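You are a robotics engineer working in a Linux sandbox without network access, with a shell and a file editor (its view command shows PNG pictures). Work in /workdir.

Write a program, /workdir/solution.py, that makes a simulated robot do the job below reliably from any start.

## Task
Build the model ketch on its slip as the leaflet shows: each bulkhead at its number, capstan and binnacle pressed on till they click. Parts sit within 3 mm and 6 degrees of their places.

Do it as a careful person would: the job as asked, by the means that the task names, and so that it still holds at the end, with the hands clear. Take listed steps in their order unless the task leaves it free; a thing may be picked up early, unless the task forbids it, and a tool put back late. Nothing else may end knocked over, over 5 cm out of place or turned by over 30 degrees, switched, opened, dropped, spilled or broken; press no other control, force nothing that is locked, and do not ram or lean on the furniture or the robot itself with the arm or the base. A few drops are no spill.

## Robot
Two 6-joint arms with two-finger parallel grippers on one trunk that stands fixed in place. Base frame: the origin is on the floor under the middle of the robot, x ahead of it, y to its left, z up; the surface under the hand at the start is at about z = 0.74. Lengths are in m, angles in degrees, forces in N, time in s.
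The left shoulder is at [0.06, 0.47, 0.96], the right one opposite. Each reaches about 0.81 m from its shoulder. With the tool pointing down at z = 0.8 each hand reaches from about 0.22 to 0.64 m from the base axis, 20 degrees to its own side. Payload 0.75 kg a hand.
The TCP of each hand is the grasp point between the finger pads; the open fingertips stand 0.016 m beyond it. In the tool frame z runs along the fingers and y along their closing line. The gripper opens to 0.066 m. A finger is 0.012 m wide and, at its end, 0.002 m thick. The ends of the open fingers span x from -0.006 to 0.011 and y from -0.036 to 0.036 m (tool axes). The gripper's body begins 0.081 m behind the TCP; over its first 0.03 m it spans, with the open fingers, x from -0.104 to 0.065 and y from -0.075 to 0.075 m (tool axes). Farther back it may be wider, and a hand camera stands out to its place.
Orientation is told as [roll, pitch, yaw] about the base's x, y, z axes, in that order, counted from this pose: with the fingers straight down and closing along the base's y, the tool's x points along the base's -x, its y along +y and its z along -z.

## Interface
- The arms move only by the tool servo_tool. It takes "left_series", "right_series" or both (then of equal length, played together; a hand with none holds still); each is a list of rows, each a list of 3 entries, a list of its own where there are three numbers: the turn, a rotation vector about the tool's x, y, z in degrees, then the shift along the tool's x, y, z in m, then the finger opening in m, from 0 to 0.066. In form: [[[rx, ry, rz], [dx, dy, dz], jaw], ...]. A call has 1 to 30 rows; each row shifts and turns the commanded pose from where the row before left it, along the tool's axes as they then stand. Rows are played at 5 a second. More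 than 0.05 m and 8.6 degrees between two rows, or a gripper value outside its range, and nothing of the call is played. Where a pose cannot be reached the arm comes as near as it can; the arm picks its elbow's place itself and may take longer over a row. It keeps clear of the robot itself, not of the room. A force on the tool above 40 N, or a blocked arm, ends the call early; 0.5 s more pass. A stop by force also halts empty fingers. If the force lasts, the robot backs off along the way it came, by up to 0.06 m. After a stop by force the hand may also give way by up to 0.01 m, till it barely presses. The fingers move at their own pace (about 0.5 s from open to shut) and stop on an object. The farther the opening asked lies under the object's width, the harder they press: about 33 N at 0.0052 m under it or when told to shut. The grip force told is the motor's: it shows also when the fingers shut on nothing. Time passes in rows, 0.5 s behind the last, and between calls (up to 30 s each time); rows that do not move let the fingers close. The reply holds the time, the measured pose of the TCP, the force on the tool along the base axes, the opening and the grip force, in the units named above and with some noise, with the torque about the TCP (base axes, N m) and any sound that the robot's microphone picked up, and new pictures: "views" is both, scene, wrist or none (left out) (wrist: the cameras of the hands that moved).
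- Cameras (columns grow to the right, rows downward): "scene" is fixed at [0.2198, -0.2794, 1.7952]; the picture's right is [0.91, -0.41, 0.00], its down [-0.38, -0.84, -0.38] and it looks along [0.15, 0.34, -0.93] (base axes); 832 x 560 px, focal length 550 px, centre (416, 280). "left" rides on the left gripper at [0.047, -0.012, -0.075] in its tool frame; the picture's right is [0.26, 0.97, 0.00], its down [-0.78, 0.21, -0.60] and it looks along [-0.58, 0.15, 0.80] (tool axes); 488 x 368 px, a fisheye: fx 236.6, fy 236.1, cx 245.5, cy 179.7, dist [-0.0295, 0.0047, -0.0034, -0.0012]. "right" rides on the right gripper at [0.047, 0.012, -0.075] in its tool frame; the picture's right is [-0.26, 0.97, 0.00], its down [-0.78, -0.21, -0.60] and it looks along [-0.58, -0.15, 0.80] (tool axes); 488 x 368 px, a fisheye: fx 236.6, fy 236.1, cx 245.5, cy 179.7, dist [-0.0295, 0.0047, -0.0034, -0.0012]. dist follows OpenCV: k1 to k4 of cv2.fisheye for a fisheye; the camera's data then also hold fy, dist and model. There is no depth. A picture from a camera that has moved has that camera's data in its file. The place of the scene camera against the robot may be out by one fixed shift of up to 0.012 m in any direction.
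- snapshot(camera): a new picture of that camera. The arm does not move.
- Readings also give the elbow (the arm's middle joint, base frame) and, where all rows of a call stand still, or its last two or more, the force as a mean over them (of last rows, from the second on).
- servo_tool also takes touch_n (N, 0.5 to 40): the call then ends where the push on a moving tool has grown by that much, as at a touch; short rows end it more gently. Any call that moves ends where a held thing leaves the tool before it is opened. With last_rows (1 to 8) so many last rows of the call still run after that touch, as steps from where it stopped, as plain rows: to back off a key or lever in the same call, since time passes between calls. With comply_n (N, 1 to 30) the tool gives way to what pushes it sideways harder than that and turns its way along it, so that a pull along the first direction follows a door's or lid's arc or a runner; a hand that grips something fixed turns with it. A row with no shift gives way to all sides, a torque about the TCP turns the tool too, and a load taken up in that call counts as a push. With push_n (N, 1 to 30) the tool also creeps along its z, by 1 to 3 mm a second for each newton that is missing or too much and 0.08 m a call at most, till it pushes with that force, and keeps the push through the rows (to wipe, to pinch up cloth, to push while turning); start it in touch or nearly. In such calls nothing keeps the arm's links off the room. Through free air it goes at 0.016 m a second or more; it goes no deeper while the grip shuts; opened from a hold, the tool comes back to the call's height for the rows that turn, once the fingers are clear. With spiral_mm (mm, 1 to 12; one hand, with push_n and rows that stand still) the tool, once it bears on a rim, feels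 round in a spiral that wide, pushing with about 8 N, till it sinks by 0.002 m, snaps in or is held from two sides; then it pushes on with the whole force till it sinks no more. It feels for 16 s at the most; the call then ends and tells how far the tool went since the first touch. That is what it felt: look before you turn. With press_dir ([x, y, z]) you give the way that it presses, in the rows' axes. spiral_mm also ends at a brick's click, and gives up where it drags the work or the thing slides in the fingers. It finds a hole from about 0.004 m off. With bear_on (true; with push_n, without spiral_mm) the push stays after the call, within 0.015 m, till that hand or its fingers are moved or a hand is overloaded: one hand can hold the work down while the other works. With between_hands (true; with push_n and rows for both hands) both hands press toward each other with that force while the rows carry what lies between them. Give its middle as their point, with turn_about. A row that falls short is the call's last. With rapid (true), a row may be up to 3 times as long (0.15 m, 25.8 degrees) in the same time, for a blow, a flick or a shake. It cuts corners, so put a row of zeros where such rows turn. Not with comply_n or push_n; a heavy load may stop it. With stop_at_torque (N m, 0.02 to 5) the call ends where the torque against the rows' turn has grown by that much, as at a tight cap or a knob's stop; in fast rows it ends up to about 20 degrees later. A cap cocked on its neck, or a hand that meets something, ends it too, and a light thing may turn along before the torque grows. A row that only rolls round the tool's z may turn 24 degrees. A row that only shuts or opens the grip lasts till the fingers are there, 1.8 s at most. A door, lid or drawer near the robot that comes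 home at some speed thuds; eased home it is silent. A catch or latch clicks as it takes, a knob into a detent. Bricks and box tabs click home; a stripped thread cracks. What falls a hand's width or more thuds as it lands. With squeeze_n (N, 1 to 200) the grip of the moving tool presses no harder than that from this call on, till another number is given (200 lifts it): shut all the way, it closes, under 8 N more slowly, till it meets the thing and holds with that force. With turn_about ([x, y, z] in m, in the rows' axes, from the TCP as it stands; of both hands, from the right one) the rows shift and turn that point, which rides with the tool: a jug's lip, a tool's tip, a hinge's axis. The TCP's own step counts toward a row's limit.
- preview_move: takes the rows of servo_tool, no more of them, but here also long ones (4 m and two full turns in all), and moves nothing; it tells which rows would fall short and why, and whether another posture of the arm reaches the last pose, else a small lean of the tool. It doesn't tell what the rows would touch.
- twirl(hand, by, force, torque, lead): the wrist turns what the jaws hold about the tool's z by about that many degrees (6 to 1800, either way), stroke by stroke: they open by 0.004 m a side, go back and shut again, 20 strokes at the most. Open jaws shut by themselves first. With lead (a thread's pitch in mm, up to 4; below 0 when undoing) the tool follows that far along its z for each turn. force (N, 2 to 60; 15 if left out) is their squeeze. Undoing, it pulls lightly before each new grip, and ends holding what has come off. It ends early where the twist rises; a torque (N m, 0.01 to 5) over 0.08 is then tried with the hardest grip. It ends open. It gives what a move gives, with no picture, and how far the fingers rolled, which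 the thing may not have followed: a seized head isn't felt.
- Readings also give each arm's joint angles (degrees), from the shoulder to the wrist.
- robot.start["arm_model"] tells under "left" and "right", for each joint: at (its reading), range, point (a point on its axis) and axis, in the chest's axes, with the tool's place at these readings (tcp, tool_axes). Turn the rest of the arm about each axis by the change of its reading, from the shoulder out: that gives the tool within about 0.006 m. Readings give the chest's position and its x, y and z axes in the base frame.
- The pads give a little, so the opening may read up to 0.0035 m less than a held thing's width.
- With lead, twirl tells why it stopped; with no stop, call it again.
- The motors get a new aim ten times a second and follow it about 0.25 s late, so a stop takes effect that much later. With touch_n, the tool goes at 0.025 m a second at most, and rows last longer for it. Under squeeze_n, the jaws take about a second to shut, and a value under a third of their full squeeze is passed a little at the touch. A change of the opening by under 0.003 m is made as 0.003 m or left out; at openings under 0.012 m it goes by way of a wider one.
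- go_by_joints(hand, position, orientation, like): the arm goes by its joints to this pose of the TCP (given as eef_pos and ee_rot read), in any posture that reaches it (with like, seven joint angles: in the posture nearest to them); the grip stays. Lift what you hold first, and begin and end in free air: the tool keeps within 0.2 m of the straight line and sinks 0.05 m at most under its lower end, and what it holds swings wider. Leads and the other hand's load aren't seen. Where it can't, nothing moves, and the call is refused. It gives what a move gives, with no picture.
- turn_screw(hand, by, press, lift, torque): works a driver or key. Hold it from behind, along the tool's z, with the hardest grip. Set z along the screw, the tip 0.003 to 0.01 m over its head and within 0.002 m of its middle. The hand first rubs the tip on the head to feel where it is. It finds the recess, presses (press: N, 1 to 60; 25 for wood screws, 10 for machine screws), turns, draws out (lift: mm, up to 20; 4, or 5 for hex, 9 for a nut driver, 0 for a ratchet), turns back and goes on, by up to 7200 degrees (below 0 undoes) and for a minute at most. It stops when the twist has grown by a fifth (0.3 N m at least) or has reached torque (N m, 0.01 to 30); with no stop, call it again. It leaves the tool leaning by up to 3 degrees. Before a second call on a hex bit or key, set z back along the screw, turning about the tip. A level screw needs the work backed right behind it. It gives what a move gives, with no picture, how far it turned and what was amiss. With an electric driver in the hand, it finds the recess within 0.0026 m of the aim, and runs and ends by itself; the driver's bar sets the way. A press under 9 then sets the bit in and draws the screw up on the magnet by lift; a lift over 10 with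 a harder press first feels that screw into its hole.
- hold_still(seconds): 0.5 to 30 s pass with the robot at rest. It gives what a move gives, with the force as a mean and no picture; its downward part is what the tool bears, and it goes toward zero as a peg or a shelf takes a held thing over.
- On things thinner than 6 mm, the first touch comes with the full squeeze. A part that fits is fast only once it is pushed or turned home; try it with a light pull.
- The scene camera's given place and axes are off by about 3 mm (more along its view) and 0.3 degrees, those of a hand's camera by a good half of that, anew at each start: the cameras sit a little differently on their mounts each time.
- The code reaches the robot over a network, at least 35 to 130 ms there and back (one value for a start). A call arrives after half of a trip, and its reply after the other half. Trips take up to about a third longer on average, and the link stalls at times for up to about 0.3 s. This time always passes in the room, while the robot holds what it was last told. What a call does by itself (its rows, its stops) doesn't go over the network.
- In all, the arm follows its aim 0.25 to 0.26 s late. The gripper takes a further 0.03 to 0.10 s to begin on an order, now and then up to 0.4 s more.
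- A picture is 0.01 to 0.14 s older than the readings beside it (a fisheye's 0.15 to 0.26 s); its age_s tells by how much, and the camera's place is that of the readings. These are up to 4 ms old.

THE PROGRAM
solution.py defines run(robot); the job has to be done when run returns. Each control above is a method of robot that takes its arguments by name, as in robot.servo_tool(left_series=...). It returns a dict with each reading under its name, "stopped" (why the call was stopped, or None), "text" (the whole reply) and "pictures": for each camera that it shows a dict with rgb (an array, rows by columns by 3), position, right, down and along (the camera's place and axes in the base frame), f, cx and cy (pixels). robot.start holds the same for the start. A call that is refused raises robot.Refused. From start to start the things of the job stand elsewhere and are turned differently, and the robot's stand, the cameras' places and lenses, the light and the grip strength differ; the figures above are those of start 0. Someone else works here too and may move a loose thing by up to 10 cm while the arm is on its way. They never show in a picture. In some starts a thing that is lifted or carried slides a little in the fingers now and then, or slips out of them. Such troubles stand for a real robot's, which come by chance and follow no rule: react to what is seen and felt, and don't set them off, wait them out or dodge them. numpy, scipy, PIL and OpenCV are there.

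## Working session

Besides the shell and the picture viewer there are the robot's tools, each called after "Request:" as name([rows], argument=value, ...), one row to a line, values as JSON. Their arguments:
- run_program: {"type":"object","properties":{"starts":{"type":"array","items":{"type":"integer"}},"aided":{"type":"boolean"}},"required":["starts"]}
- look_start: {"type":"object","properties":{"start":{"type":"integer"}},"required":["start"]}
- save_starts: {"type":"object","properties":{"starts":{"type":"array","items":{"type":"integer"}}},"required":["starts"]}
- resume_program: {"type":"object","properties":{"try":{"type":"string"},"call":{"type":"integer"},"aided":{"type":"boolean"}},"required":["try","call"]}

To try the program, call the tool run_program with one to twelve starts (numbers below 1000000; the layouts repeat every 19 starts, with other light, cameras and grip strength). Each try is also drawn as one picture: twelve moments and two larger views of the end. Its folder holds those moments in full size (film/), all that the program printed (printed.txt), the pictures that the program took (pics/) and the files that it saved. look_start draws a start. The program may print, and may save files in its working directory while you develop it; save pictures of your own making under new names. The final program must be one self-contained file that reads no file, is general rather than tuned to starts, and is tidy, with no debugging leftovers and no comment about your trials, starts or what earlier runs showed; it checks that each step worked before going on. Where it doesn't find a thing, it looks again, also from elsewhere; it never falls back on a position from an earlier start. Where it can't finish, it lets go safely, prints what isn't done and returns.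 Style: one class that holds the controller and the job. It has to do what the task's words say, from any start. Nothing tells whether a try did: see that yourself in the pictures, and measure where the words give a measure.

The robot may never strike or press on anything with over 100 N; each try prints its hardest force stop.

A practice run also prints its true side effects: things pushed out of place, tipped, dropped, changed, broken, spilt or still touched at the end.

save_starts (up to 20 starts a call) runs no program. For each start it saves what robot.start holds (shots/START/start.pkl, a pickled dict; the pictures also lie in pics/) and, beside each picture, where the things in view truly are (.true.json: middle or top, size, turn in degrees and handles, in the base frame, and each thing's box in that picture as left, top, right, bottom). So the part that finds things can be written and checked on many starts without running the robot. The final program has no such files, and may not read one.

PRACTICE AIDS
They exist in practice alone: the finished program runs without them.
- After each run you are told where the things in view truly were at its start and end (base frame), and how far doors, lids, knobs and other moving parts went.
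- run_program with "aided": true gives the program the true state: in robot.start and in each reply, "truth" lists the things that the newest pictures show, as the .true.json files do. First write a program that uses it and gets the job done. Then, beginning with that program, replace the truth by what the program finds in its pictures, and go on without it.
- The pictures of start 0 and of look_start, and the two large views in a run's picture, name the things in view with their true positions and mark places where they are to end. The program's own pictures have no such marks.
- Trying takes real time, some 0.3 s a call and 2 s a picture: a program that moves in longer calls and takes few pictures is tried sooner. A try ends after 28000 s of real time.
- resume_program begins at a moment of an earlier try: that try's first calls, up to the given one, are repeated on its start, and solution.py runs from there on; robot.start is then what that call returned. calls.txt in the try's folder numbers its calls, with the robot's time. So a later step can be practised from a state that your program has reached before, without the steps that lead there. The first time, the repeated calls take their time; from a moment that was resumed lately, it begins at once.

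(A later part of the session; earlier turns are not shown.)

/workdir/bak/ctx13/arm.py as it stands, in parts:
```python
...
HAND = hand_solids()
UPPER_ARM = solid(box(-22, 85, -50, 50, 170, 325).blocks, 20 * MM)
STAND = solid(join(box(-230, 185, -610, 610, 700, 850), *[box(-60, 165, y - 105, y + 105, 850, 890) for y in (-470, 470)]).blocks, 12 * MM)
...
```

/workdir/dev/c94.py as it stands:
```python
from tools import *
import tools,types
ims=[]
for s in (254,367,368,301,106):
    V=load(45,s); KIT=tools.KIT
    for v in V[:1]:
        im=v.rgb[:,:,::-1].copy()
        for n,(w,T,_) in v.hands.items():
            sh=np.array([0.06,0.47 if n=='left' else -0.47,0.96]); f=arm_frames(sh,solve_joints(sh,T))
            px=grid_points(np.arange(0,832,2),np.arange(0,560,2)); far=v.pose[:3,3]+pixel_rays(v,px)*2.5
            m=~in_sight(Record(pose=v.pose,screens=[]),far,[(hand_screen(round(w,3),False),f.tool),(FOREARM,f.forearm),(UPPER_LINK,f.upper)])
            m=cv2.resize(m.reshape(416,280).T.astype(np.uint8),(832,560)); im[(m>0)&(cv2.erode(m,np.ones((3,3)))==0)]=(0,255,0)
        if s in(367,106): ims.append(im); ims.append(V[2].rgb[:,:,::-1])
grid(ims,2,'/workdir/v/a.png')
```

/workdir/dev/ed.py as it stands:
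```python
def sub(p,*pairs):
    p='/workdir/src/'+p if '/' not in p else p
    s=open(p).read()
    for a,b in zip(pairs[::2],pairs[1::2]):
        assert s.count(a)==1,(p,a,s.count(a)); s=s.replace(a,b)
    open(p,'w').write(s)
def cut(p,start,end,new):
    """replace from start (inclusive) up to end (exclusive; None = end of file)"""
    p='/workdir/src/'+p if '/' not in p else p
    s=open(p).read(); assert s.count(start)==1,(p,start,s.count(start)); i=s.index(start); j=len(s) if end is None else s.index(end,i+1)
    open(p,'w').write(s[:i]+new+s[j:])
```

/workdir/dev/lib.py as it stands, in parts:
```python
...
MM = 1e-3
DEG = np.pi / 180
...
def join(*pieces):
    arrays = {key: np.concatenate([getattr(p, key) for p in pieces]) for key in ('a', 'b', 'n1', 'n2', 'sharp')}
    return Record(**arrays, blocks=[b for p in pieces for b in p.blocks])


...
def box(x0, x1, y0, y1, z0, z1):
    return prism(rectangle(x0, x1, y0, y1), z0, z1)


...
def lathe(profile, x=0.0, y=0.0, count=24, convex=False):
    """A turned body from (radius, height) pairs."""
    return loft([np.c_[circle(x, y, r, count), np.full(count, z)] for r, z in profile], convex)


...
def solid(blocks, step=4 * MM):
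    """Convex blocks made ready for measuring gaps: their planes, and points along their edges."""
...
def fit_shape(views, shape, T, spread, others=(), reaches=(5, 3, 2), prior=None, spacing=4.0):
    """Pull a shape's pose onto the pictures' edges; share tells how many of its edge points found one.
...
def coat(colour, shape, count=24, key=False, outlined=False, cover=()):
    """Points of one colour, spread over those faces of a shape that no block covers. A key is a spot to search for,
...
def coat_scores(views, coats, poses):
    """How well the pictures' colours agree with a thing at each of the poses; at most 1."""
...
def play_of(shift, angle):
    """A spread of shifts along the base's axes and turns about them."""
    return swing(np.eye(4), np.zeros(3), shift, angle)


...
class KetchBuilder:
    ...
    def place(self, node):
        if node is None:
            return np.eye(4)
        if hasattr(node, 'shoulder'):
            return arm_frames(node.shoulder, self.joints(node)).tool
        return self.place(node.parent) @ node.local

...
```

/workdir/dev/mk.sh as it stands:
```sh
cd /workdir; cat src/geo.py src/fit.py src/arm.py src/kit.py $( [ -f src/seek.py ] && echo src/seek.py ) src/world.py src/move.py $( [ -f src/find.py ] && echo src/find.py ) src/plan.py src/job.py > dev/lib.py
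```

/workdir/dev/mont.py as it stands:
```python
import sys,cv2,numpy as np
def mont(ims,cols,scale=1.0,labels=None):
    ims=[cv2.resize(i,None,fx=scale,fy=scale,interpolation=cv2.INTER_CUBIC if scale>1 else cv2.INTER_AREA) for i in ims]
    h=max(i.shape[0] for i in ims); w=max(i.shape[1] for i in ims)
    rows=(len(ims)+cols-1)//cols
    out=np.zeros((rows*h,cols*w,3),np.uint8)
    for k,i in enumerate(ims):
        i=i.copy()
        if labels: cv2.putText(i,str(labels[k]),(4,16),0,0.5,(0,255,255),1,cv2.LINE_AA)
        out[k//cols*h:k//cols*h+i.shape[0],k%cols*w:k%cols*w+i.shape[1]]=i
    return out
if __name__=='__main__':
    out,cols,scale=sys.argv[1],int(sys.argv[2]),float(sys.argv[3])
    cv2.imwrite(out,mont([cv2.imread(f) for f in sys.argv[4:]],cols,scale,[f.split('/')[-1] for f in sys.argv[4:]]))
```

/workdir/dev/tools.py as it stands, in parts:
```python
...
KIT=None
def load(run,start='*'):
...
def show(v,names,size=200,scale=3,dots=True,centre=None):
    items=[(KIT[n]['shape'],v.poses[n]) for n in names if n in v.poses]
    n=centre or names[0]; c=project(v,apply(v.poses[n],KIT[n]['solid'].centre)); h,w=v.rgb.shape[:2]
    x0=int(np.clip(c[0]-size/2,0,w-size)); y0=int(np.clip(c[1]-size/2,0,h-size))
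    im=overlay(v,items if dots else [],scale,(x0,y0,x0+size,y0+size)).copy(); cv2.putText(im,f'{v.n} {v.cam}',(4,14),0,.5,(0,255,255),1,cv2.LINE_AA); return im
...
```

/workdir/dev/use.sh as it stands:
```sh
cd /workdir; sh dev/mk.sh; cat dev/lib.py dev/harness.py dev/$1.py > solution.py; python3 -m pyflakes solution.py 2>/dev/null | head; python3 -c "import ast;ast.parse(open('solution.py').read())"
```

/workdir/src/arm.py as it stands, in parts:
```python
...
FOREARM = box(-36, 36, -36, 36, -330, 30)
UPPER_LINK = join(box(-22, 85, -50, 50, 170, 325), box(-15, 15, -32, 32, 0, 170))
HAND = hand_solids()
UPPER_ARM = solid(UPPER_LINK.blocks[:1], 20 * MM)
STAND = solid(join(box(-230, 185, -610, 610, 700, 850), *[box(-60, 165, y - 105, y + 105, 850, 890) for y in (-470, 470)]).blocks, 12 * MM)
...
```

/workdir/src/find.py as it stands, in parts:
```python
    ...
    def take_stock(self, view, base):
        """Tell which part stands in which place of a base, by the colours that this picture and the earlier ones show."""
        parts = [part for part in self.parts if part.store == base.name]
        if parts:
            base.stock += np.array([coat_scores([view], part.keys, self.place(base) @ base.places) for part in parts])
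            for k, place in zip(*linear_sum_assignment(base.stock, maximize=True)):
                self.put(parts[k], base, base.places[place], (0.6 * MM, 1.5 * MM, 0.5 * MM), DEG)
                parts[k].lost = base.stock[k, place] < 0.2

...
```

View /workdir/v/a.png

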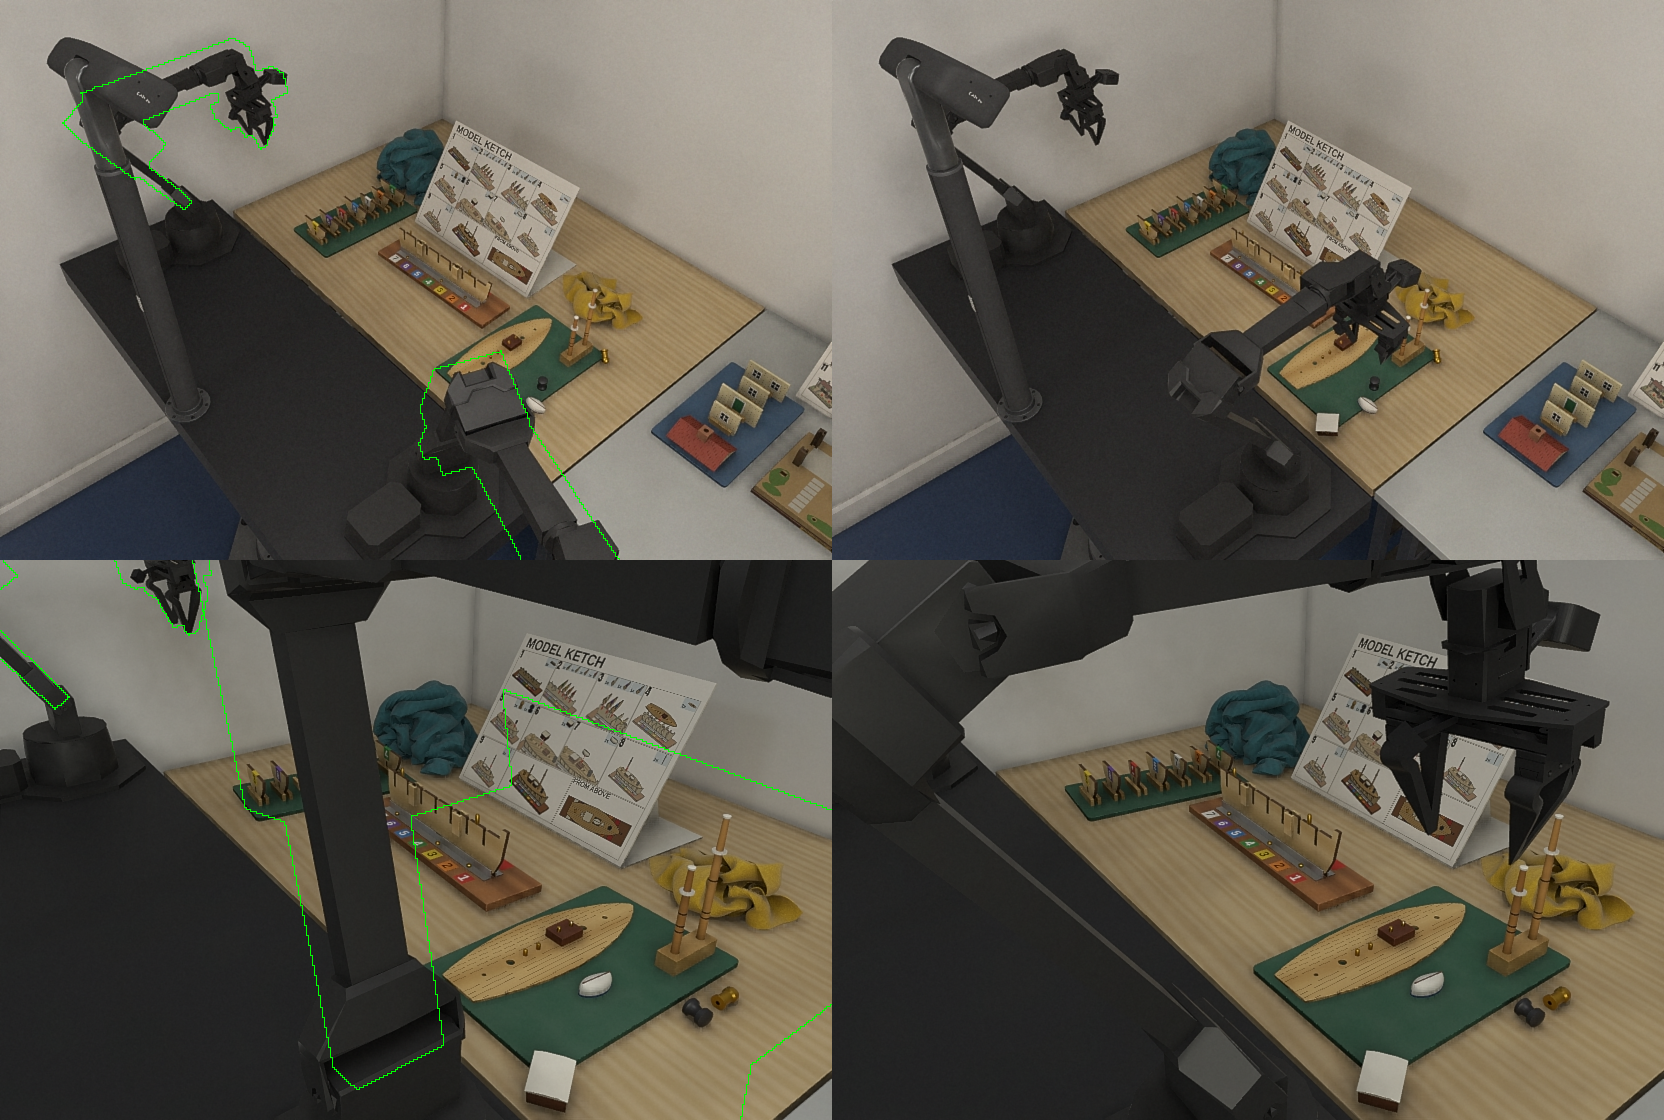

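```bash
cd /workdir/dev && cat > p1.py <<'E'
from ed import *
sub('arm.py',"""UPPER_LINK = join(box(-22, 85, -50, 50, 170, 325), box(-15, 15, -32, 32, 0, 170))
""","""UPPER_LINK = join(box(-22, 80, -42, 42, 250, 330), box(-12, 12, -22, 22, 0, 250))
""","UPPER_ARM = solid(UPPER_LINK.blocks[:1], 20 * MM)","UPPER_ARM = solid(box(-22, 85, -50, 50, 170, 325).blocks, 20 * MM)")
E
PYTHONPATH=. python3 p1.py; cd ..; sh dev/use.sh m11; cd dev; python3 c94.py
```

```text
(no output)
```

Request:
run_program(starts=[254,367,368,301,106,340,357], aided=true)

```text
start 254: the program ran to its end; ended at 162 s after 48 calls; force stops 0; side effects: none; picture: runs/046_start254/film.png
truly, at the start (base frame, m): keel building slip middle [0.418, 0.085, 0.791], turned -89.0 degrees; bulkhead middle [0.375, 0.441, 0.773], turned 4.0 degrees; bulkhead middle [0.507, 0.45, 0.773], turned 4.0 degrees; bulkhead middle [0.287, 0.434, 0.773], turned 4.0 degrees; bulkhead middle [0.551, 0.453, 0.773], turned 4.0 degrees; bulkhead middle [0.419, 0.444, 0.773], turned 4.0 degrees; bulkhead middle [0.331, 0.437, 0.773], turned 4.0 degrees; bulkhead middle [0.463, 0.447, 0.773], turned 4.0 degrees; ship deck middle [0.408, -0.215, 0.76], turned -3.0 degrees; ship cabin middle [0.248, -0.35, 0.761], turned 36.0 degrees; dinghy middle [0.354, -0.297, 0.756], turned -179.0 degrees; short mast middle [0.488, -0.336, 0.816], turned -93.0 degrees; tall mast middle [0.538, -0.339, 0.841], turned -93.0 degrees; capstan middle [0.402, -0.297, 0.761], turned -93.0 degrees; binnacle middle [0.453, -0.331, 0.757], turned -89.0 degrees; ship fittings board middle [0.407, -0.263, 0.755], turned -93.0 degrees
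truly, at the end (base frame, m): keel building slip middle [0.418, 0.085, 0.791], turned -89.0 degrees; bulkhead middle [0.375, 0.441, 0.773], turned 4.0 degrees; bulkhead middle [0.507, 0.45, 0.773], turned 4.0 degrees; bulkhead middle [0.287, 0.434, 0.773], turned 4.0 degrees; bulkhead middle [0.551, 0.453, 0.773], turned 4.0 degrees; bulkhead middle [0.419, 0.444, 0.773], turned 4.0 degrees; bulkhead middle [0.331, 0.437, 0.773], turned 4.0 degrees; bulkhead middle [0.463, 0.447, 0.773], turned 4.0 degrees; ship deck middle [0.408, -0.215, 0.76], turned -3.0 degrees; ship cabin middle [0.248, -0.35, 0.761], turned 36.0 degrees; dinghy middle [0.354, -0.297, 0.756], turned -179.0 degrees; short mast middle [0.488, -0.336, 0.816], turned -93.0 degrees; tall mast middle [0.538, -0.339, 0.841], turned -93.0 degrees; capstan middle [0.402, -0.297, 0.761], turned -93.0 degrees; binnacle middle [0.453, -0.331, 0.757], turned -89.0 degrees; bulkhead board middle [0.419, 0.444, 0.75], turned -86.0 degrees

start 367: the program ran to its end; ended at 163 s after 47 calls; force stops 0; side effects: none; picture: runs/046_start367/film.png
truly, at the start (base frame, m): keel building slip middle [0.499, 0.03, 0.791], turned -87.0 degrees; bulkhead middle [0.442, 0.375, 0.773], turned 0.0 degrees; bulkhead middle [0.574, 0.375, 0.773], turned 0.0 degrees; bulkhead middle [0.354, 0.375, 0.773], turned 0.0 degrees; bulkhead middle [0.618, 0.375, 0.773], turned 0.0 degrees; bulkhead middle [0.486, 0.375, 0.773], turned 0.0 degrees; bulkhead middle [0.398, 0.375, 0.773], turned 0.0 degrees; bulkhead middle [0.53, 0.375, 0.773], turned 0.0 degrees; ship deck middle [0.45, -0.248, 0.76], turned -1.0 degrees; ship cabin middle [0.277, -0.394, 0.759], turned -50.0 degrees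; dinghy middle [0.382, -0.41, 0.755], turned -72.0 degrees; short mast middle [0.536, -0.365, 0.816], turned -91.0 degrees; tall mast middle [0.586, -0.366, 0.841], turned -91.0 degrees; capstan middle [0.433, -0.38, 0.761], turned -91.0 degrees; binnacle middle [0.605, -0.414, 0.753], turned -61.0 degrees; ship fittings board middle [0.452, -0.296, 0.755], turned -91.0 degrees
truly, at the end (base frame, m): keel building slip middle [0.499, 0.03, 0.791], turned -87.0 degrees; bulkhead middle [0.442, 0.375, 0.773], turned 0.0 degrees; bulkhead middle [0.574, 0.375, 0.773], turned 0.0 degrees; bulkhead middle [0.354, 0.375, 0.773], turned 0.0 degrees; bulkhead middle [0.618, 0.375, 0.773], turned 0.0 degrees; bulkhead middle [0.486, 0.375, 0.773], turned 0.0 degrees; bulkhead middle [0.398, 0.375, 0.773], turned 0.0 degrees; bulkhead middle [0.53, 0.375, 0.773], turned 0.0 degrees; ship deck middle [0.45, -0.248, 0.76], turned -1.0 degrees; dinghy middle [0.382, -0.41, 0.755], turned -72.0 degrees; short mast middle [0.536, -0.365, 0.816], turned -91.0 degrees; tall mast middle [0.586, -0.366, 0.841], turned -91.0 degrees; capstan middle [0.433, -0.38, 0.761], turned -91.0 degrees; binnacle middle [0.605, -0.414, 0.753], turned -61.0 degrees; bulkhead board middle [0.486, 0.375, 0.75], turned -90.0 degrees

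start 368: the program ran to its end; ended at 156 s after 47 calls; force stops 0; side effects: none; picture: runs/046_start368/film.png
truly, at the start (base frame, m): keel building slip middle [0.418, 0.085, 0.791], turned -89.0 degrees; bulkhead middle [0.375, 0.441, 0.773], turned 4.0 degrees; bulkhead middle [0.507, 0.45, 0.773], turned 4.0 degrees; bulkhead middle [0.287, 0.434, 0.773], turned 4.0 degrees; bulkhead middle [0.551, 0.453, 0.773], turned 4.0 degrees; bulkhead middle [0.419, 0.444, 0.773], turned 4.0 degrees; bulkhead middle [0.331, 0.437, 0.773], turned 4.0 degrees; bulkhead middle [0.463, 0.447, 0.773], turned 4.0 degrees; ship deck middle [0.408, -0.215, 0.76], turned -3.0 degrees; ship cabin middle [0.248, -0.35, 0.761], turned 36.0 degrees; dinghy middle [0.354, -0.297, 0.756], turned -179.0 degrees; short mast middle [0.488, -0.336, 0.816], turned -93.0 degrees; tall mast middle [0.538, -0.339, 0.841], turned -93.0 degrees; capstan middle [0.402, -0.297, 0.761], turned -93.0 degrees; binnacle middle [0.453, -0.331, 0.757], turned -89.0 degrees; ship fittings board middle [0.407, -0.263, 0.755], turned -93.0 degrees
truly, at the end (base frame, m): keel building slip middle [0.418, 0.085, 0.791], turned -89.0 degrees; bulkhead middle [0.375, 0.441, 0.773], turned 4.0 degrees; bulkhead middle [0.507, 0.45, 0.773], turned 4.0 degrees; bulkhead middle [0.287, 0.434, 0.773], turned 4.0 degrees; bulkhead middle [0.551, 0.453, 0.773], turned 4.0 degrees; bulkhead middle [0.419, 0.444, 0.773], turned 4.0 degrees; bulkhead middle [0.331, 0.437, 0.773], turned 4.0 degrees; bulkhead middle [0.463, 0.447, 0.773], turned 4.0 degrees; ship deck middle [0.408, -0.215, 0.76], turned -3.0 degrees; ship cabin middle [0.248, -0.35, 0.761], turned 36.0 degrees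; dinghy middle [0.354, -0.297, 0.756], turned -179.0 degrees; short mast middle [0.488, -0.336, 0.816], turned -93.0 degrees; tall mast middle [0.538, -0.339, 0.841], turned -93.0 degrees; capstan middle [0.402, -0.297, 0.761], turned -93.0 degrees; binnacle middle [0.453, -0.331, 0.757], turned -89.0 degrees; bulkhead board middle [0.419, 0.444, 0.75], turned -86.0 degrees

start 301: the program ran to its end; ended at 168 s after 49 calls; force stops 0; side effects: none; picture: runs/046_start301/film.png
truly, at the start (base frame, m): keel building slip middle [0.52, 0.087, 0.791], turned -100.0 degrees; bulkhead middle [0.458, 0.439, 0.773], turned -5.0 degrees; bulkhead middle [0.59, 0.428, 0.773], turned -5.0 degrees; bulkhead middle [0.37, 0.446, 0.773], turned -5.0 degrees; bulkhead middle [0.633, 0.424, 0.773], turned -5.0 degrees; bulkhead middle [0.502, 0.435, 0.773], turned -5.0 degrees; bulkhead middle [0.414, 0.443, 0.773], turned -5.0 degrees; bulkhead middle [0.546, 0.431, 0.773], turned -5.0 degrees; ship deck middle [0.503, -0.192, 0.76], turned 0.0 degrees; ship cabin middle [0.373, -0.336, 0.761], turned 22.0 degrees; dinghy middle [0.55, -0.345, 0.756], turned -171.0 degrees; short mast middle [0.59, -0.308, 0.816], turned -90.0 degrees; tall mast middle [0.64, -0.308, 0.841], turned -90.0 degrees; capstan middle [0.44, -0.38, 0.751], turned 174.0 degrees; binnacle middle [0.463, -0.295, 0.757], turned -157.0 degrees; ship fittings board middle [0.505, -0.24, 0.755], turned -90.0 degrees
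truly, at the end (base frame, m): keel building slip middle [0.52, 0.087, 0.791], turned -100.0 degrees; bulkhead middle [0.458, 0.439, 0.773], turned -5.0 degrees; bulkhead middle [0.59, 0.428, 0.773], turned -5.0 degrees; bulkhead middle [0.37, 0.446, 0.773], turned -5.0 degrees; bulkhead middle [0.633, 0.424, 0.773], turned -5.0 degrees; bulkhead middle [0.502, 0.435, 0.773], turned -5.0 degrees; bulkhead middle [0.414, 0.443, 0.773], turned -5.0 degrees; bulkhead middle [0.546, 0.431, 0.773], turned -5.0 degrees; ship deck middle [0.503, -0.192, 0.76], turned 0.0 degrees; ship cabin middle [0.373, -0.336, 0.761], turned 22.0 degrees; dinghy middle [0.55, -0.345, 0.756], turned -171.0 degrees; short mast middle [0.59, -0.308, 0.816], turned -90.0 degrees; tall mast middle [0.64, -0.308, 0.841], turned -90.0 degrees; capstan middle [0.44, -0.38, 0.751], turned 174.0 degrees; binnacle middle [0.376, -0.26, 0.757], turned 99.0 degrees; bulkhead board middle [0.502, 0.435, 0.75], turned -95.0 degrees

start 106: the program ran to its end; ended at 151 s after 45 calls; force stops 0; side effects: none; picture: runs/046_start106/film.png
truly, at the start (base frame, m): keel building slip middle [0.5, 0.056, 0.791], turned -93.0 degrees; bulkhead middle [0.427, 0.382, 0.773], turned -7.0 degrees; bulkhead middle [0.558, 0.365, 0.773], turned -7.0 degrees; bulkhead middle [0.34, 0.392, 0.773], turned -7.0 degrees; bulkhead middle [0.601, 0.36, 0.773], turned -7.0 degrees; bulkhead middle [0.471, 0.376, 0.773], turned -7.0 degrees; bulkhead middle [0.383, 0.387, 0.773], turned -7.0 degrees; bulkhead middle [0.514, 0.371, 0.773], turned -7.0 degrees; ship deck middle [0.453, -0.242, 0.76], turned 0.0 degrees; ship cabin middle [0.282, -0.411, 0.758], turned -145.0 degrees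; dinghy middle [0.432, -0.333, 0.756], turned -5.0 degrees; short mast middle [0.54, -0.358, 0.816], turned -90.0 degrees; tall mast middle [0.59, -0.358, 0.841], turned -90.0 degrees; capstan middle [0.491, -0.43, 0.751], turned 169.0 degrees; binnacle middle [0.542, -0.431, 0.749], turned -86.0 degrees; ship fittings board middle [0.455, -0.29, 0.755], turned -90.0 degrees
truly, at the end (base frame, m): keel building slip middle [0.5, 0.056, 0.791], turned -93.0 degrees; bulkhead middle [0.427, 0.382, 0.773], turned -7.0 degrees; bulkhead middle [0.558, 0.365, 0.773], turned -7.0 degrees; bulkhead middle [0.34, 0.392, 0.773], turned -7.0 degrees; bulkhead middle [0.601, 0.36, 0.773], turned -7.0 degrees; bulkhead middle [0.471, 0.376, 0.773], turned -7.0 degrees; bulkhead middle [0.383, 0.387, 0.773], turned -7.0 degrees; bulkhead middle [0.514, 0.371, 0.773], turned -7.0 degrees; ship deck middle [0.453, -0.242, 0.76], turned 0.0 degrees; ship cabin middle [0.282, -0.411, 0.758], turned -145.0 degrees; dinghy middle [0.432, -0.333, 0.756], turned -5.0 degrees; short mast middle [0.54, -0.358, 0.816], turned -90.0 degrees; tall mast middle [0.59, -0.358, 0.841], turned -90.0 degrees; capstan middle [0.491, -0.43, 0.751], turned 169.0 degrees; binnacle middle [0.542, -0.431, 0.749], turned -86.0 degrees; bulkhead board middle [0.471, 0.376, 0.75], turned -97.0 degrees

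start 340: the program ran to its end; ended at 143 s after 46 calls; force stops 0; side effects: none; picture: runs/046_start340/film.png
truly, at the start (base frame, m): keel building slip middle [0.483, 0.041, 0.791], turned -83.0 degrees; bulkhead middle [0.429, 0.401, 0.773], turned 4.0 degrees; bulkhead middle [0.56, 0.41, 0.773], turned 4.0 degrees; bulkhead middle [0.341, 0.395, 0.773], turned 4.0 degrees; bulkhead middle [0.604, 0.413, 0.773], turned 4.0 degrees; bulkhead middle [0.473, 0.404, 0.773], turned 4.0 degrees; bulkhead middle [0.385, 0.398, 0.773], turned 4.0 degrees; bulkhead middle [0.516, 0.407, 0.773], turned 4.0 degrees; ship deck middle [0.453, -0.242, 0.76], turned 0.0 degrees; ship cabin middle [0.3, -0.337, 0.761], turned 16.0 degrees; dinghy middle [0.375, -0.396, 0.756], turned 29.0 degrees; short mast middle [0.54, -0.358, 0.816], turned -90.0 degrees; tall mast middle [0.59, -0.358, 0.841], turned -90.0 degrees; capstan middle [0.438, -0.327, 0.761], turned -34.0 degrees; binnacle middle [0.521, -0.43, 0.749], turned -115.0 degrees; ship fittings board middle [0.455, -0.29, 0.755], turned -90.0 degrees
truly, at the end (base frame, m): keel building slip middle [0.483, 0.041, 0.791], turned -83.0 degrees; bulkhead middle [0.429, 0.401, 0.773], turned 4.0 degrees; bulkhead middle [0.56, 0.41, 0.773], turned 4.0 degrees; bulkhead middle [0.341, 0.395, 0.773], turned 4.0 degrees; bulkhead middle [0.604, 0.413, 0.773], turned 4.0 degrees; bulkhead middle [0.473, 0.404, 0.773], turned 4.0 degrees; bulkhead middle [0.385, 0.398, 0.773], turned 4.0 degrees; bulkhead middle [0.516, 0.407, 0.773], turned 4.0 degrees; ship deck middle [0.453, -0.242, 0.76], turned 0.0 degrees; ship cabin middle [0.3, -0.337, 0.761], turned 16.0 degrees; dinghy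 middle [0.375, -0.396, 0.756], turned 29.0 degrees; short mast middle [0.54, -0.358, 0.816], turned -90.0 degrees; tall mast middle [0.59, -0.358, 0.841], turned -90.0 degrees; capstan middle [0.438, -0.327, 0.761], turned -34.0 degrees; binnacle middle [0.521, -0.43, 0.749], turned -115.0 degrees; bulkhead board middle [0.473, 0.404, 0.75], turned -86.0 degrees

start 357: the program ran to its end; ended at 228 s after 65 calls; force stops 0; side effects: none; picture: runs/046_start357/film.png
truly, at the start (base frame, m): keel building slip middle [0.455, 0.081, 0.791], turned -94.0 degrees; bulkhead middle [0.358, 0.438, 0.773], turned -7.0 degrees; bulkhead middle [0.489, 0.421, 0.773], turned -7.0 degrees; bulkhead middle [0.271, 0.449, 0.773], turned -7.0 degrees; bulkhead middle [0.533, 0.416, 0.773], turned -7.0 degrees; bulkhead middle [0.402, 0.432, 0.773], turned -7.0 degrees; bulkhead middle [0.315, 0.444, 0.773], turned -7.0 degrees; bulkhead middle [0.445, 0.427, 0.773], turned -7.0 degrees; ship deck middle [0.403, -0.192, 0.76], turned 0.0 degrees; ship cabin middle [0.27, -0.364, 0.758], turned -147.0 degrees; dinghy middle [0.439, -0.321, 0.756], turned 166.0 degrees; short mast middle [0.49, -0.308, 0.816], turned -90.0 degrees; tall mast middle [0.54, -0.308, 0.841], turned -90.0 degrees; capstan middle [0.374, -0.322, 0.761], turned -63.0 degrees; binnacle middle [0.538, -0.341, 0.757], turned 179.0 degrees; ship fittings board middle [0.405, -0.24, 0.755], turned -90.0 degrees
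truly, at the end (base frame, m): keel building slip middle [0.455, 0.081, 0.791], turned -94.0 degrees; bulkhead middle [0.358, 0.438, 0.773], turned -7.0 degrees; bulkhead middle [0.489, 0.421, 0.773], turned -7.0 degrees; bulkhead middle [0.271, 0.449, 0.773], turned -7.0 degrees; bulkhead middle [0.533, 0.416, 0.773], turned -7.0 degrees; bulkhead middle [0.402, 0.432, 0.773], turned -7.0 degrees; bulkhead middle [0.315, 0.444, 0.773], turned -7.0 degrees; bulkhead middle [0.445, 0.427, 0.773], turned -7.0 degrees; ship deck middle [0.403, -0.192, 0.76], turned 0.0 degrees; ship cabin middle [0.25, -0.455, 0.753], turned -157.0 degrees; dinghy middle [0.439, -0.321, 0.756], turned 167.0 degrees; short mast middle [0.49, -0.308, 0.816], turned -90.0 degrees; tall mast middle [0.54, -0.308, 0.841], turned -90.0 degrees; capstan middle [0.374, -0.322, 0.761], turned -63.0 degrees; binnacle middle [0.537, -0.345, 0.757], turned -115.0 degrees; bulkhead board middle [0.402, 0.432, 0.75], turned -97.0 degrees
```

```bash
cd /workdir; for s in 254 367 368 301 106 340 357; do echo "-- $s"; grep "ERRORS\|LOST\|STOCK\|TROUBLE\|Trace" runs/046_start$s/log.txt | cut -c1-200 | head -8; done; grep -v "checkpoint" runs/046_start357/log.txt | cut -c1-160 | head -30
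```

```text
-- 254
[48] ERRORS slip=3 rack=3 board=1 b1=3 b2=2 b3=3 b4=2 b5=3 b6=3 b7=2 deck=5 capstan=2 binnacle=1 cabin=2 dinghy=2 short mast=1 tall mast=1
[48] LOST [] unseen []
[48] STOCK 3615724 min 0.77 margin 0.69 masts 0.65 1.07
-- 367
[47] ERRORS slip=0 rack=2 board=2 b1=1 b2=2 b3=1 b4=2 b5=2 b6=1 b7=2 deck=2 capstan=3 binnacle=4 cabin=3 dinghy=4 short mast=3 tall mast=3
[47] LOST [] unseen []
[47] STOCK 3615724 min 0.25 margin 0.19 masts 0.04 0.62
-- 368
[47] ERRORS slip=3 rack=2 board=1 b1=2 b2=1 b3=3 b4=0 b5=2 b6=2 b7=1 deck=1 capstan=3 binnacle=1 cabin=2 dinghy=2 short mast=1 tall mast=1
[47] LOST [] unseen []
[47] STOCK 3615724 min 0.84 margin 0.66 masts 0.79 1.20
-- 301
[49] ERRORS slip=2 rack=3 board=3 b1=3 b2=3 b3=3 b4=3 b5=3 b6=3 b7=4 deck=3 capstan=4 binnacle=92 cabin=3 dinghy=4 short mast=4 tall mast=4
[49] LOST [] unseen []
[49] STOCK 3615724 min 0.72 margin 0.31 masts 0.76 0.98
-- 106
[45] ERRORS slip=1 rack=2 board=2 b1=2 b2=3 b3=2 b4=3 b5=2 b6=3 b7=3 deck=1 capstan=3 binnacle=4 cabin=2 dinghy=2 short mast=2 tall mast=2
[45] LOST [] unseen []
[45] STOCK 3615724 min 0.53 margin 0.38 masts 0.22 0.63
-- 340
[46] ERRORS slip=1 rack=3 board=2 b1=2 b2=3 b3=2 b4=3 b5=3 b6=2 b7=3 deck=4 capstan=2 binnacle=3 cabin=2 dinghy=1 short mast=2 tall mast=2
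[46] LOST [] unseen []
[46] STOCK 3615724 min 0.88 margin 0.75 masts 0.47 0.68
-- 357
[65] ERRORS slip=4 rack=1 board=2 b1=2 b2=2 b3=1 b4=2 b5=1 b6=1 b7=2 deck=3 capstan=3 binnacle=6 cabin=3 dinghy=3 short mast=3 tall mast=3
[65] LOST [] unseen []
[65] STOCK 3615724 min 0.87 margin 0.74 masts 1.05 0.76
[6] found bench (0.592 0.080 0.740 y-0 t0)  2s
[6] found slip (0.454 0.072 0.740 y-95 t0) [-0.6 -9.1 -0.1] 2s
[6] found board (0.402 -0.247 0.740 y-0 t0) [-3.  -6.5 -0. ] 2s
[6] found rack (0.402 0.424 0.740 y-7 t0) [-0.4 -8.4  0.2] 2s
[26] examine rec capstan rec (0.375 -0.325 0.771 y-60 t0)
[31] found capstan (0.376 -0.324 0.747 y134 t1) [ 2.6 -1.6 -0.5] 3s
[31] examine rec binnacle rec (0.549 -0.358 0.758 y142 t90)
[37] found binnacle (0.555 -0.349 0.755 y-122 t88) [ 3.8  0.  -1. ] 3s
[37] examine rec cabin rec (0.274 -0.369 0.747 y-165 t0)
[41] examine rec cabin rec (0.273 -0.365 0.747 y-175 t0)
[50] examine rec cabin rec (0.455 -0.303 0.758 y-129 t90)
[53] examine rec cabin rec (0.262 -0.451 0.732 y-42 t0)
[57] found cabin (0.252 -0.457 0.739 y-157 t1) [ 1.8 -1.8 -1.1] 14s
[57] examine rec dinghy rec (0.436 -0.329 0.766 y171 t0)
[62] found dinghy (0.441 -0.322 0.751 y-13 t0) [ 2.1 -0.7  2.5] 3s
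[62] SURVEY sim 218 [array([ 1. , -0.1, -0. , -2.7, -0.2, -2.6]), array([ 0.7,  0.5, -0.6, -2.2,  0.2, -2.5])]
[65] ERRORS slip=4 rack=1 board=2 b1=2 b2=2 b3=1 b4=2 b5=1 b6=1 b7=2 deck=3 capstan=3 binnacle=6 cabin=3 dinghy=3 short mast=3 tall mast=3
[65] LOST [] unseen []
[65] STOCK 3615724 min 0.87 margin 0.74 masts 1.05 0.76
[65] calls 65 pictures 24 sim 228 real 237 cpu 40 rss 386
```

```bash
cd /workdir && cp -r src bak/ctx14 && grep -n "mast" src/kit.py | cut -c1-220; grep -n "def mast" -A22 src/kit.py | cut -c1-200; cd dev; cat > c95.py <<'E'
from tools import *
import tools
for s in (367,106,254):
    V=load(46,s); KIT=tools.KIT
    for v in V[:10]:
        if not hasattr(v,'poses') or 'board' not in v.fits: continue
        P=v.poses['board']@KIT['board']['places']
        out=[]
        for f in('keys','coats'):
            out.append(np.array([coat_scores([v],KIT[n][f] if f in KIT[n] else [c for c in KIT[n]['coats'] if c.key],P) for n in('short mast','tall mast')]).ravel().round(2))
        sh=[[fit_shape([v],KIT[n]['shape'],T,play_of(MM,DEG),[],(3,2)).share for T in P] for n in('short mast','tall mast')]
        print(s,v.n,v.cam,*out,np.round(sh,2).ravel())
E
python3 c95.py
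```

```text
104:def mast_shape(height, collar):
132:    def mast(height, collar):
150:             'short mast': mast(136, 106.2), 'tall mast': mast(186, 142.9)}
219:    def mast(height, collar, x):
222:        return kind(mast_shape(height, collar), grasps, 16, 'deck', x, 56 - KEEL_TOP, (34, 24), (-X,), store='board', least=0.4)
243:    kit['short mast'] = mast(136, 106.2, AFT_STEP)
244:    kit['tall mast'] = mast(186, 142.9, FORE_STEP)
104:def mast_shape(height, collar):
105-    return join(lathe([(5, 0), (5, 60), (4.5, collar), (3.4, height)], count=16),
106-                lathe([(8.2, collar - 1.4), (8.2, collar + 1.4)], count=16), lathe([(4.4, height), (4.4, height + 2.4)], count=16))
107-
108-
109-def coat(colour, shape, count=24, key=False, outlined=False, cover=()):
110-    """Points of one colour, spread over those faces of a shape that no block covers. A key is a spot to search for,
111-    which may lie at any of its anchors; an outlined coat is not surrounded by its colour."""
112-    faces = [(b.corners[hull.simplices], hull.equations[:, :3]) for b in shape.blocks for hull in [ConvexHull(b.corners)]]
113-    corners, normals = (np.concatenate(v) for v in zip(*faces))
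114-    area = np.linalg.norm(np.cross(corners[:, 1] - corners[:, 0], corners[:, 2] - corners[:, 0]), axis=1)
115-    for b in [*shape.blocks, *cover]:
116-        area[((corners.mean(1) + 0.1 * MM * normals) @ b.normals.T + b.offsets < 0).all(1)] = 0
117-    face = np.searchsorted(np.cumsum(area), (np.arange(count) + 0.5) / count * area.sum())
118-    points = np.einsum('nk,nkd->nd', np.random.default_rng(0).dirichlet((1, 1, 1), count), corners[face])
119-    corners = corners.reshape(-1, 3)
120-    corners = corners[ConvexHull(corners).vertices]
121-    centre = (corners.min(0) + corners.max(0)) / 2
122-    return Record(colour=colour, points=points, normals=normals[face], corners=corners[::len(corners) // 50 + 1], key=key,
123-                  outlined=outlined, area=area.sum() / 2, centre=centre, anchors=centre[None], size=np.median(np.ptp(corners, axis=0)))
124-
125-
126-def make_coats():
--
132:    def mast(height, collar):
133-        shaft = coat('spar', lathe([(4.5, 0), (3.4, height)], count=8), 60, True, True)
134-        shaft.anchors = np.outer(np.arange(6, height, 12) * MM, Z)
135-        return [shaft, coat('white', lathe([(8.2, collar - 1.4), (8.2, collar + 1.4)], count=8), 16, True, True)]
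136-
137-    squares = [coat(colour, box(x - 11, x + 11, side * 25, side * 47, 15.9, 16), 12, colour in ('red', 'blue'))
138-               for x, colour in zip(STATIONS, NUMBER_COLOURS) for side in (-1, 1)]
139-    coats = {'bench': [coat('bench', box(-395, -380, -596, 596, -1, 0), 120)],
140-             'slip': squares + [coat('brown', join(box(-188, -160, -50, 50, 15.9, 16), box(160, 188, -50, 50, 15.9, 16)), 80)],
141-             'rack': mat(159.8, 79.7, coat('wood', join(*[box(x - 9, x + 9, -34, 34, 20, 20.4) for x in RACK_PLACES]), 40)),
142-             'board': mat(164.8, 109.7, coat('wood', box(72, 148, -81, -55, 29.9, 30)), coat('mat', box(-150, 60, -75, -25, 7.9, 8), 60)),
143-             'deck': [coat('mahogany', box(-0.8, 37.2, -15, 15, DECK_TOP, HATCH_TOP), 40, True, True),
144-                      coat('wood', Record(blocks=deck_shape().blocks[:1]), 120, outlined=True)],
145-             'capstan': [coat('iron', capstan_shape(), 80, True, True)],
146-             'binnacle': [coat('brass', binnacle_shape(), 80, True, True)],
147-             'cabin': [coat('white', box(-22.7, 22.7, -20.4, 20.4, 25.9, 26), 80, True, True),
148-                       coat('mahogany', box(-21, 21, -18.8, 18.8, 0, 22.6), 40, True, True, cabin_shape().blocks[1:])],
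149-             'dinghy': [coat('white', Record(blocks=dinghy_shape().blocks[:1]), 80, True, True)],
150-             'short mast': mast(136, 106.2), 'tall mast': mast(186, 142.9)}
151-    for k, (colour, beam) in enumerate(zip(NUMBER_COLOURS, HALF_BEAMS)):
152-        legs = [box(-3.1, 3.1, side * 5, side * 0.5 * beam, 14, 26) for side in (-1, 1)]
153-        wings = [box(-3.1, 3.1, side * 14, side * 0.9 * beam, 36, 48) for side in (-1, 1)]
154-        coats[f'bulkhead {k + 1}'] = [coat(colour, box(-3.1, 3.1, -12, 12, 27.7, 50), 48, True, True), coat('wood', join(*legs, *wings), 30)]
--
219:    def mast(height, collar, x):
220-        grasps = pinches((0, 0, collar + 15), Y, 8.4, steep, (12, 4), collar / 80)
221-        grasps += [grasp for z in (70, collar - 24) for grasp in pinches((0, 0, z), Y, 9.6, steep[3:], (12, 3.5), (z - 70) / 50)]
222-        return kind(mast_shape(height, collar), grasps, 16, 'deck', x, 56 - KEEL_TOP, (34, 24), (-X,), store='board', least=0.4)
223-
224-    handles = ((11, 6), (-31, 6), (FORE_STEP, 17.7), (AFT_STEP, 17.7))
225-    kit = {'bench': dict(kind(bench_room()), shape=mark(rectangle(-395.8, 395.8, -596.6, 596.6), 0)),
226-           'slip': kind(slip_shape(), [g for x, w in handles for g in pinches((x, 0, 78), Y, w, both, (12, 7), abs(x) / 60)]),
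227-           'rack': kind(rack_shape(), [g for x in RACK_PLACES for g in pinches((x, 0, 17), X, 19, both, (7, 4), abs(x) / 100)],
228-                        places=[(x, 0, MAT) for x in RACK_PLACES]),
229-           'board': kind(board_shape(), twin=flat_pose(0, 0, 0, np.pi), places=[(85, -68, MAT), (135, -68, MAT)])}
230-    kit |= {f'bulkhead {k + 1}': bulkhead(x, beam) for k, (x, beam) in enumerate(zip(STATIONS, HALF_BEAMS))}
231-    hatch = pinches((18, 0, 12), Y, 30, both, (6, 3)) + pinches((18, 0, 12), X, 38, both, (6, 3))
232-    house = [grasp for closing, roof, walls in ((X, 45.4, 42), (Y, 40.8, 38)) for grasp in
233-             pinches((0, 0, 24), closing, roof, tilts + (60, 80), (12, 7)) + pinches((0, 0, 8), closing, walls, (0, 30, 60, 90), (6,), 1, Z)]
234-    boat = [grasp for depths, cost in (((3.5, 2), 0), ((0,), 1.3), ((-3,), 3)) for closing, width, more in ((Y, 25, 0), (X, 47.5, 0.6))
235-            for grasp in pinches((0, 0, 6), closing, width, tilts + (60,), depths, cost + more)]
236-    boat += pinches((0, 0, 3), Y, 25.5, (0, 30, 60), (5,), 1, Z) + pinches((0, 0, 3), X, 47.5, (0, 30, 60), (5,), 1, Z)
237-    kit['deck'] = kind(deck_shape(), hatch, 1, 'slip', 0, KEEL_TOP, (16, 10), twin=flat_pose(36 * MM, 0, 0, np.pi),
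238-                       top=(18, 0, HATCH_TOP))
239-    kit['capstan'] = fitting(capstan_shape(), 20, 22, BOW_PIN)
240-    kit['binnacle'] = fitting(binnacle_shape(), 23, 18, STERN_PIN)
241-    kit['cabin'] = kind(cabin_shape(), house, 2, 'deck', -38, DECK_TOP, (10, 4.5), (-Z, X, Y, Z), twin=flat_pose(0, 0, 0, np.pi / 2))
367 6 scene [0.58 0.49 0.5  0.53] [0.58 0.49 0.5  0.53] [0.82 0.71 0.62 0.8 ]
367 23 right [ 0.21 -0.1   0.22 -0.14] [ 0.21 -0.1   0.22 -0.14] [0.62 0.37 0.62 0.41]
367 25 right [0.2  0.22 0.24 0.23] [0.2  0.22 0.24 0.23] [0.68 0.51 0.49 0.6 ]
367 27 right [0.15 0.11 0.08 0.03] [0.15 0.11 0.08 0.03] [0.54 0.48 0.54 0.48]
106 5 scene [0.52 0.44 0.35 0.48] [0.52 0.44 0.35 0.48] [0.75 0.61 0.71 0.71]
106 22 right [ 0.22 -0.07  0.25 -0.12] [ 0.22 -0.07  0.25 -0.12] [0.67 0.13 0.66 0.14]
106 24 right [0.24 0.14 0.29 0.27] [0.24 0.14 0.29 0.27] [0.7  0.61 0.5  0.63]
106 26 right [ 0.19 -0.1   0.14 -0.16] [ 0.19 -0.1   0.14 -0.16] [0.57 0.14 0.58 0.14]
254 6 scene [0.56 0.39 0.34 0.47] [0.56 0.39 0.34 0.47] [0.75 0.71 0.63 0.83]
254 22 right [0.5  0.38 0.43 0.42] [0.5  0.38 0.43 0.42] [0.74 0.6  0.64 0.72]
254 25 right [0.31 0.01 0.24 0.18] [0.31 0.01 0.24 0.18] [0.9  0.59 0.53 0.89]
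254 27 right [0.46 0.21 0.28 0.16] [0.46 0.21 0.28 0.16] [0.62 0.52 0.59 0.64]
```

```bash
cd /workdir/dev; cat > c95.py <<'E'
from tools import *
import tools,glob
R=[]
dirs=[d for r in (46,45,39,38,37,36,35) for d in sorted(glob.glob(f'/workdir/runs/{r:03d}_start*'))]
for d in dirs[:36]:
    r,s=d.split('/')[-1].split('_start')
    try: V=load(int(r),s)[:10]
    except Exception: continue
    KIT=tools.KIT; N=('short mast','tall mast'); tot=np.zeros(5); cnt=0
    ends={n:join(lathe([(8.2,c-1.4),(8.2,c+1.4)],count=16),lathe([(4.4,h),(4.4,h+2.4)],count=16),lathe([(4.5,c),(3.4,h)],count=16)) for n,h,c in zip(N,(136,186),(106.2,142.9))}
    caps={n:coat('white',lathe([(4.4,h),(4.4,h+2.4)],count=8),8,True,True) for n,h in zip(N,(136,186))}
    for v in V:
        if not hasattr(v,'poses') or 'board' not in v.fits or cnt>=3: continue
        cnt+=1
        P=v.poses['board']@KIT['board']['places']
        m=lambda A:A[0][0]+A[1][1]-A[0][1]-A[1][0]
        tot+=[m([coat_scores([v],KIT[n]['coats'],P) for n in N]),m([coat_scores([v],KIT[n]['coats'][1:],P) for n in N]),m([coat_scores([v],KIT[n]['coats'][1:]+[caps[n]],P) for n in N]),
              m([[fit_shape([v],KIT[n]['shape'],T,play_of(MM,DEG),[],(3,2)).share for T in P] for n in N]),m([[fit_shape([v],ends[n],T,play_of(MM,DEG),[],(3,2)).share for T in P] for n in N])]
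    if cnt==3: R.append(tot); print(r,s,tot.round(2))
R=np.array(R); print(R.mean(0),R.std(0),R.min(0)); 
for a in ([0,3],[1,3],[1,4],[0,4],[2,4]): x=R[:,a].sum(1); print(a,x.mean().round(2),x.std().round(2),x.min().round(2))
E
python3 c95.py | tail -38
```

```text
046 106 [0.21 0.79 0.52 0.37 2.71]
046 254 [0.65 1.45 1.93 1.13 0.35]
046 301 [0.75 1.06 1.03 0.07 0.62]
046 340 [0.45 0.86 0.91 0.66 1.83]
046 357 [1.04 1.8  1.73 0.89 2.25]
046 367 [0.04 0.45 0.74 0.62 0.54]
046 368 [0.79 1.71 2.05 1.09 0.14]
045 101 [0.35 0.27 0.41 0.45 2.06]
045 19 [0.46 0.74 1.13 0.52 1.19]
045 333 [0.42 1.09 0.87 0.53 1.25]
039 248 [0.56 1.29 1.09 0.5  1.74]
039 250 [0.82 2.24 2.25 0.67 0.55]
039 252 [0.39 0.72 0.82 0.54 1.6 ]
039 256 [0.48 1.   1.58 0.38 0.4 ]
039 259 [ 0.43 -0.11  0.33  0.95  0.97]
038 232 [0.19 0.21 0.45 0.63 1.33]
038 235 [0.68 1.99 2.64 0.75 1.39]
038 237 [0.42 0.71 1.26 0.31 0.51]
038 239 [0.96 1.38 1.51 0.28 0.5 ]
038 240 [0.29 0.76 1.4  0.73 0.37]
038 241 [0.6  1.49 1.7  0.59 2.1 ]
038 243 [0.26 0.81 1.03 0.34 1.86]
038 246 [0.26 0.27 0.66 0.23 0.  ]
038 247 [0.88 1.33 1.53 0.23 1.36]
037 228 [0.13 0.29 0.27 0.39 1.03]
036 210 [0.74 1.6  1.38 0.74 1.75]
036 211 [0.91 1.02 1.39 0.53 0.82]
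036 212 [0.3  0.45 0.78 0.43 0.6 ]
036 214 [ 0.35  0.91  1.17  0.43 -0.56]
036 215 [0.34 0.42 0.85 0.64 0.24]
[0.505 0.967 1.18  0.553 1.05 ] [0.259 0.564 0.573 0.245 0.759] [ 0.043 -0.11   0.272  0.065 -0.558]
[0, 3] 1.06 0.39 0.49
[1, 3] 1.52 0.67 0.5
[1, 4] 2.02 0.99 0.27
[0, 4] 1.56 0.81 -0.21
[2, 4] 2.23 0.88 0.62
```

```bash
cd /workdir/dev; cat > p1.py <<'E'
from ed import *
sub('find.py','''by the colours that this picture and the earlier ones show."""''','''by the colours and edges in this picture and earlier ones."""''',
"""            base.stock += np.array([coat_scores([view], part.keys, self.place(base) @ base.places) for part in parts])
""","""            poses = self.place(base) @ base.places
            shares = np.array([[fit_shape([view], part.shape, T, play_of(MM, DEG), (), (3, 2)).share for T in poses]
                               for part in parts])
            base.stock += np.array([coat_scores([view], part.keys, poses) for part in parts]) + shares - shares.mean(0)
""")
E
PYTHONPATH=. python3 p1.py; cd ..; sh dev/mk.sh; cd dev; cat > c96.py <<'E'
from tools import *
import tools,glob
dirs=[d for r in (46,45,39,38) for d in sorted(glob.glob(f'/workdir/runs/{r:03d}_start*'))]
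for d in dirs[:22]:
    r,s=d.split('/')[-1].split('_start')
    try: V=load(int(r),s)[:10]
    except Exception: continue
    KIT=tools.KIT; N=[f'bulkhead {k}' for k in (3,6,1,5,7,2,4)]; A=B=0; cnt=0; t=time.time()
    for v in V:
        if not hasattr(v,'poses') or 'rack' not in v.fits or cnt>=3: continue
        cnt+=1
        P=v.poses['rack']@KIT['rack']['places']
        A=A+np.array([coat_scores([v],[c for c in KIT[n]['coats'] if c.key],P) for n in N])
        S=np.array([[fit_shape([v],KIT[n]['shape'],T,play_of(MM,DEG),(),(3,2)).share for T in P] for n in N]); B=B+S-S.mean(0)
    if cnt<3: continue
    if np.trace(A)<np.trace(A[:,::-1]): A,B=A[:,::-1],B[:,::-1]
    def mg(M): return '%.2f/%.2f'%(np.diag(M).min(),min(M[i,i]+M[j,j]-M[i,j]-M[j,i] for i in range(7) for j in range(i)))
    print(r,s,mg(A),mg(A+B),'%.1fs'%(time.time()-t))
E
python3 c96.py
```

```text
046 106 0.53/1.55 0.91/1.78 0.6s
046 254 0.77/1.76 0.97/2.16 0.6s
046 301 0.72/1.45 0.97/1.84 0.6s
046 340 0.88/1.99 1.16/2.57 0.6s
046 357 0.87/2.02 1.19/2.33 0.6s
046 367 0.25/0.75 0.75/1.48 0.6s
046 368 0.84/1.85 1.03/2.02 0.6s
045 101 0.98/2.15 1.09/2.31 0.6s
045 19 0.96/2.06 1.13/2.06 0.6s
045 333 0.81/1.90 1.16/2.12 0.6s
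039 248 0.65/1.86 0.86/2.00 0.6s
039 250 0.70/1.60 1.21/2.32 0.6s
039 252 0.88/2.14 0.97/2.36 0.6s
039 256 0.93/2.31 1.30/2.58 0.6s
039 259 0.56/1.48 0.59/1.41 0.6s
038 232 0.57/1.33 0.93/1.77 0.6s
```

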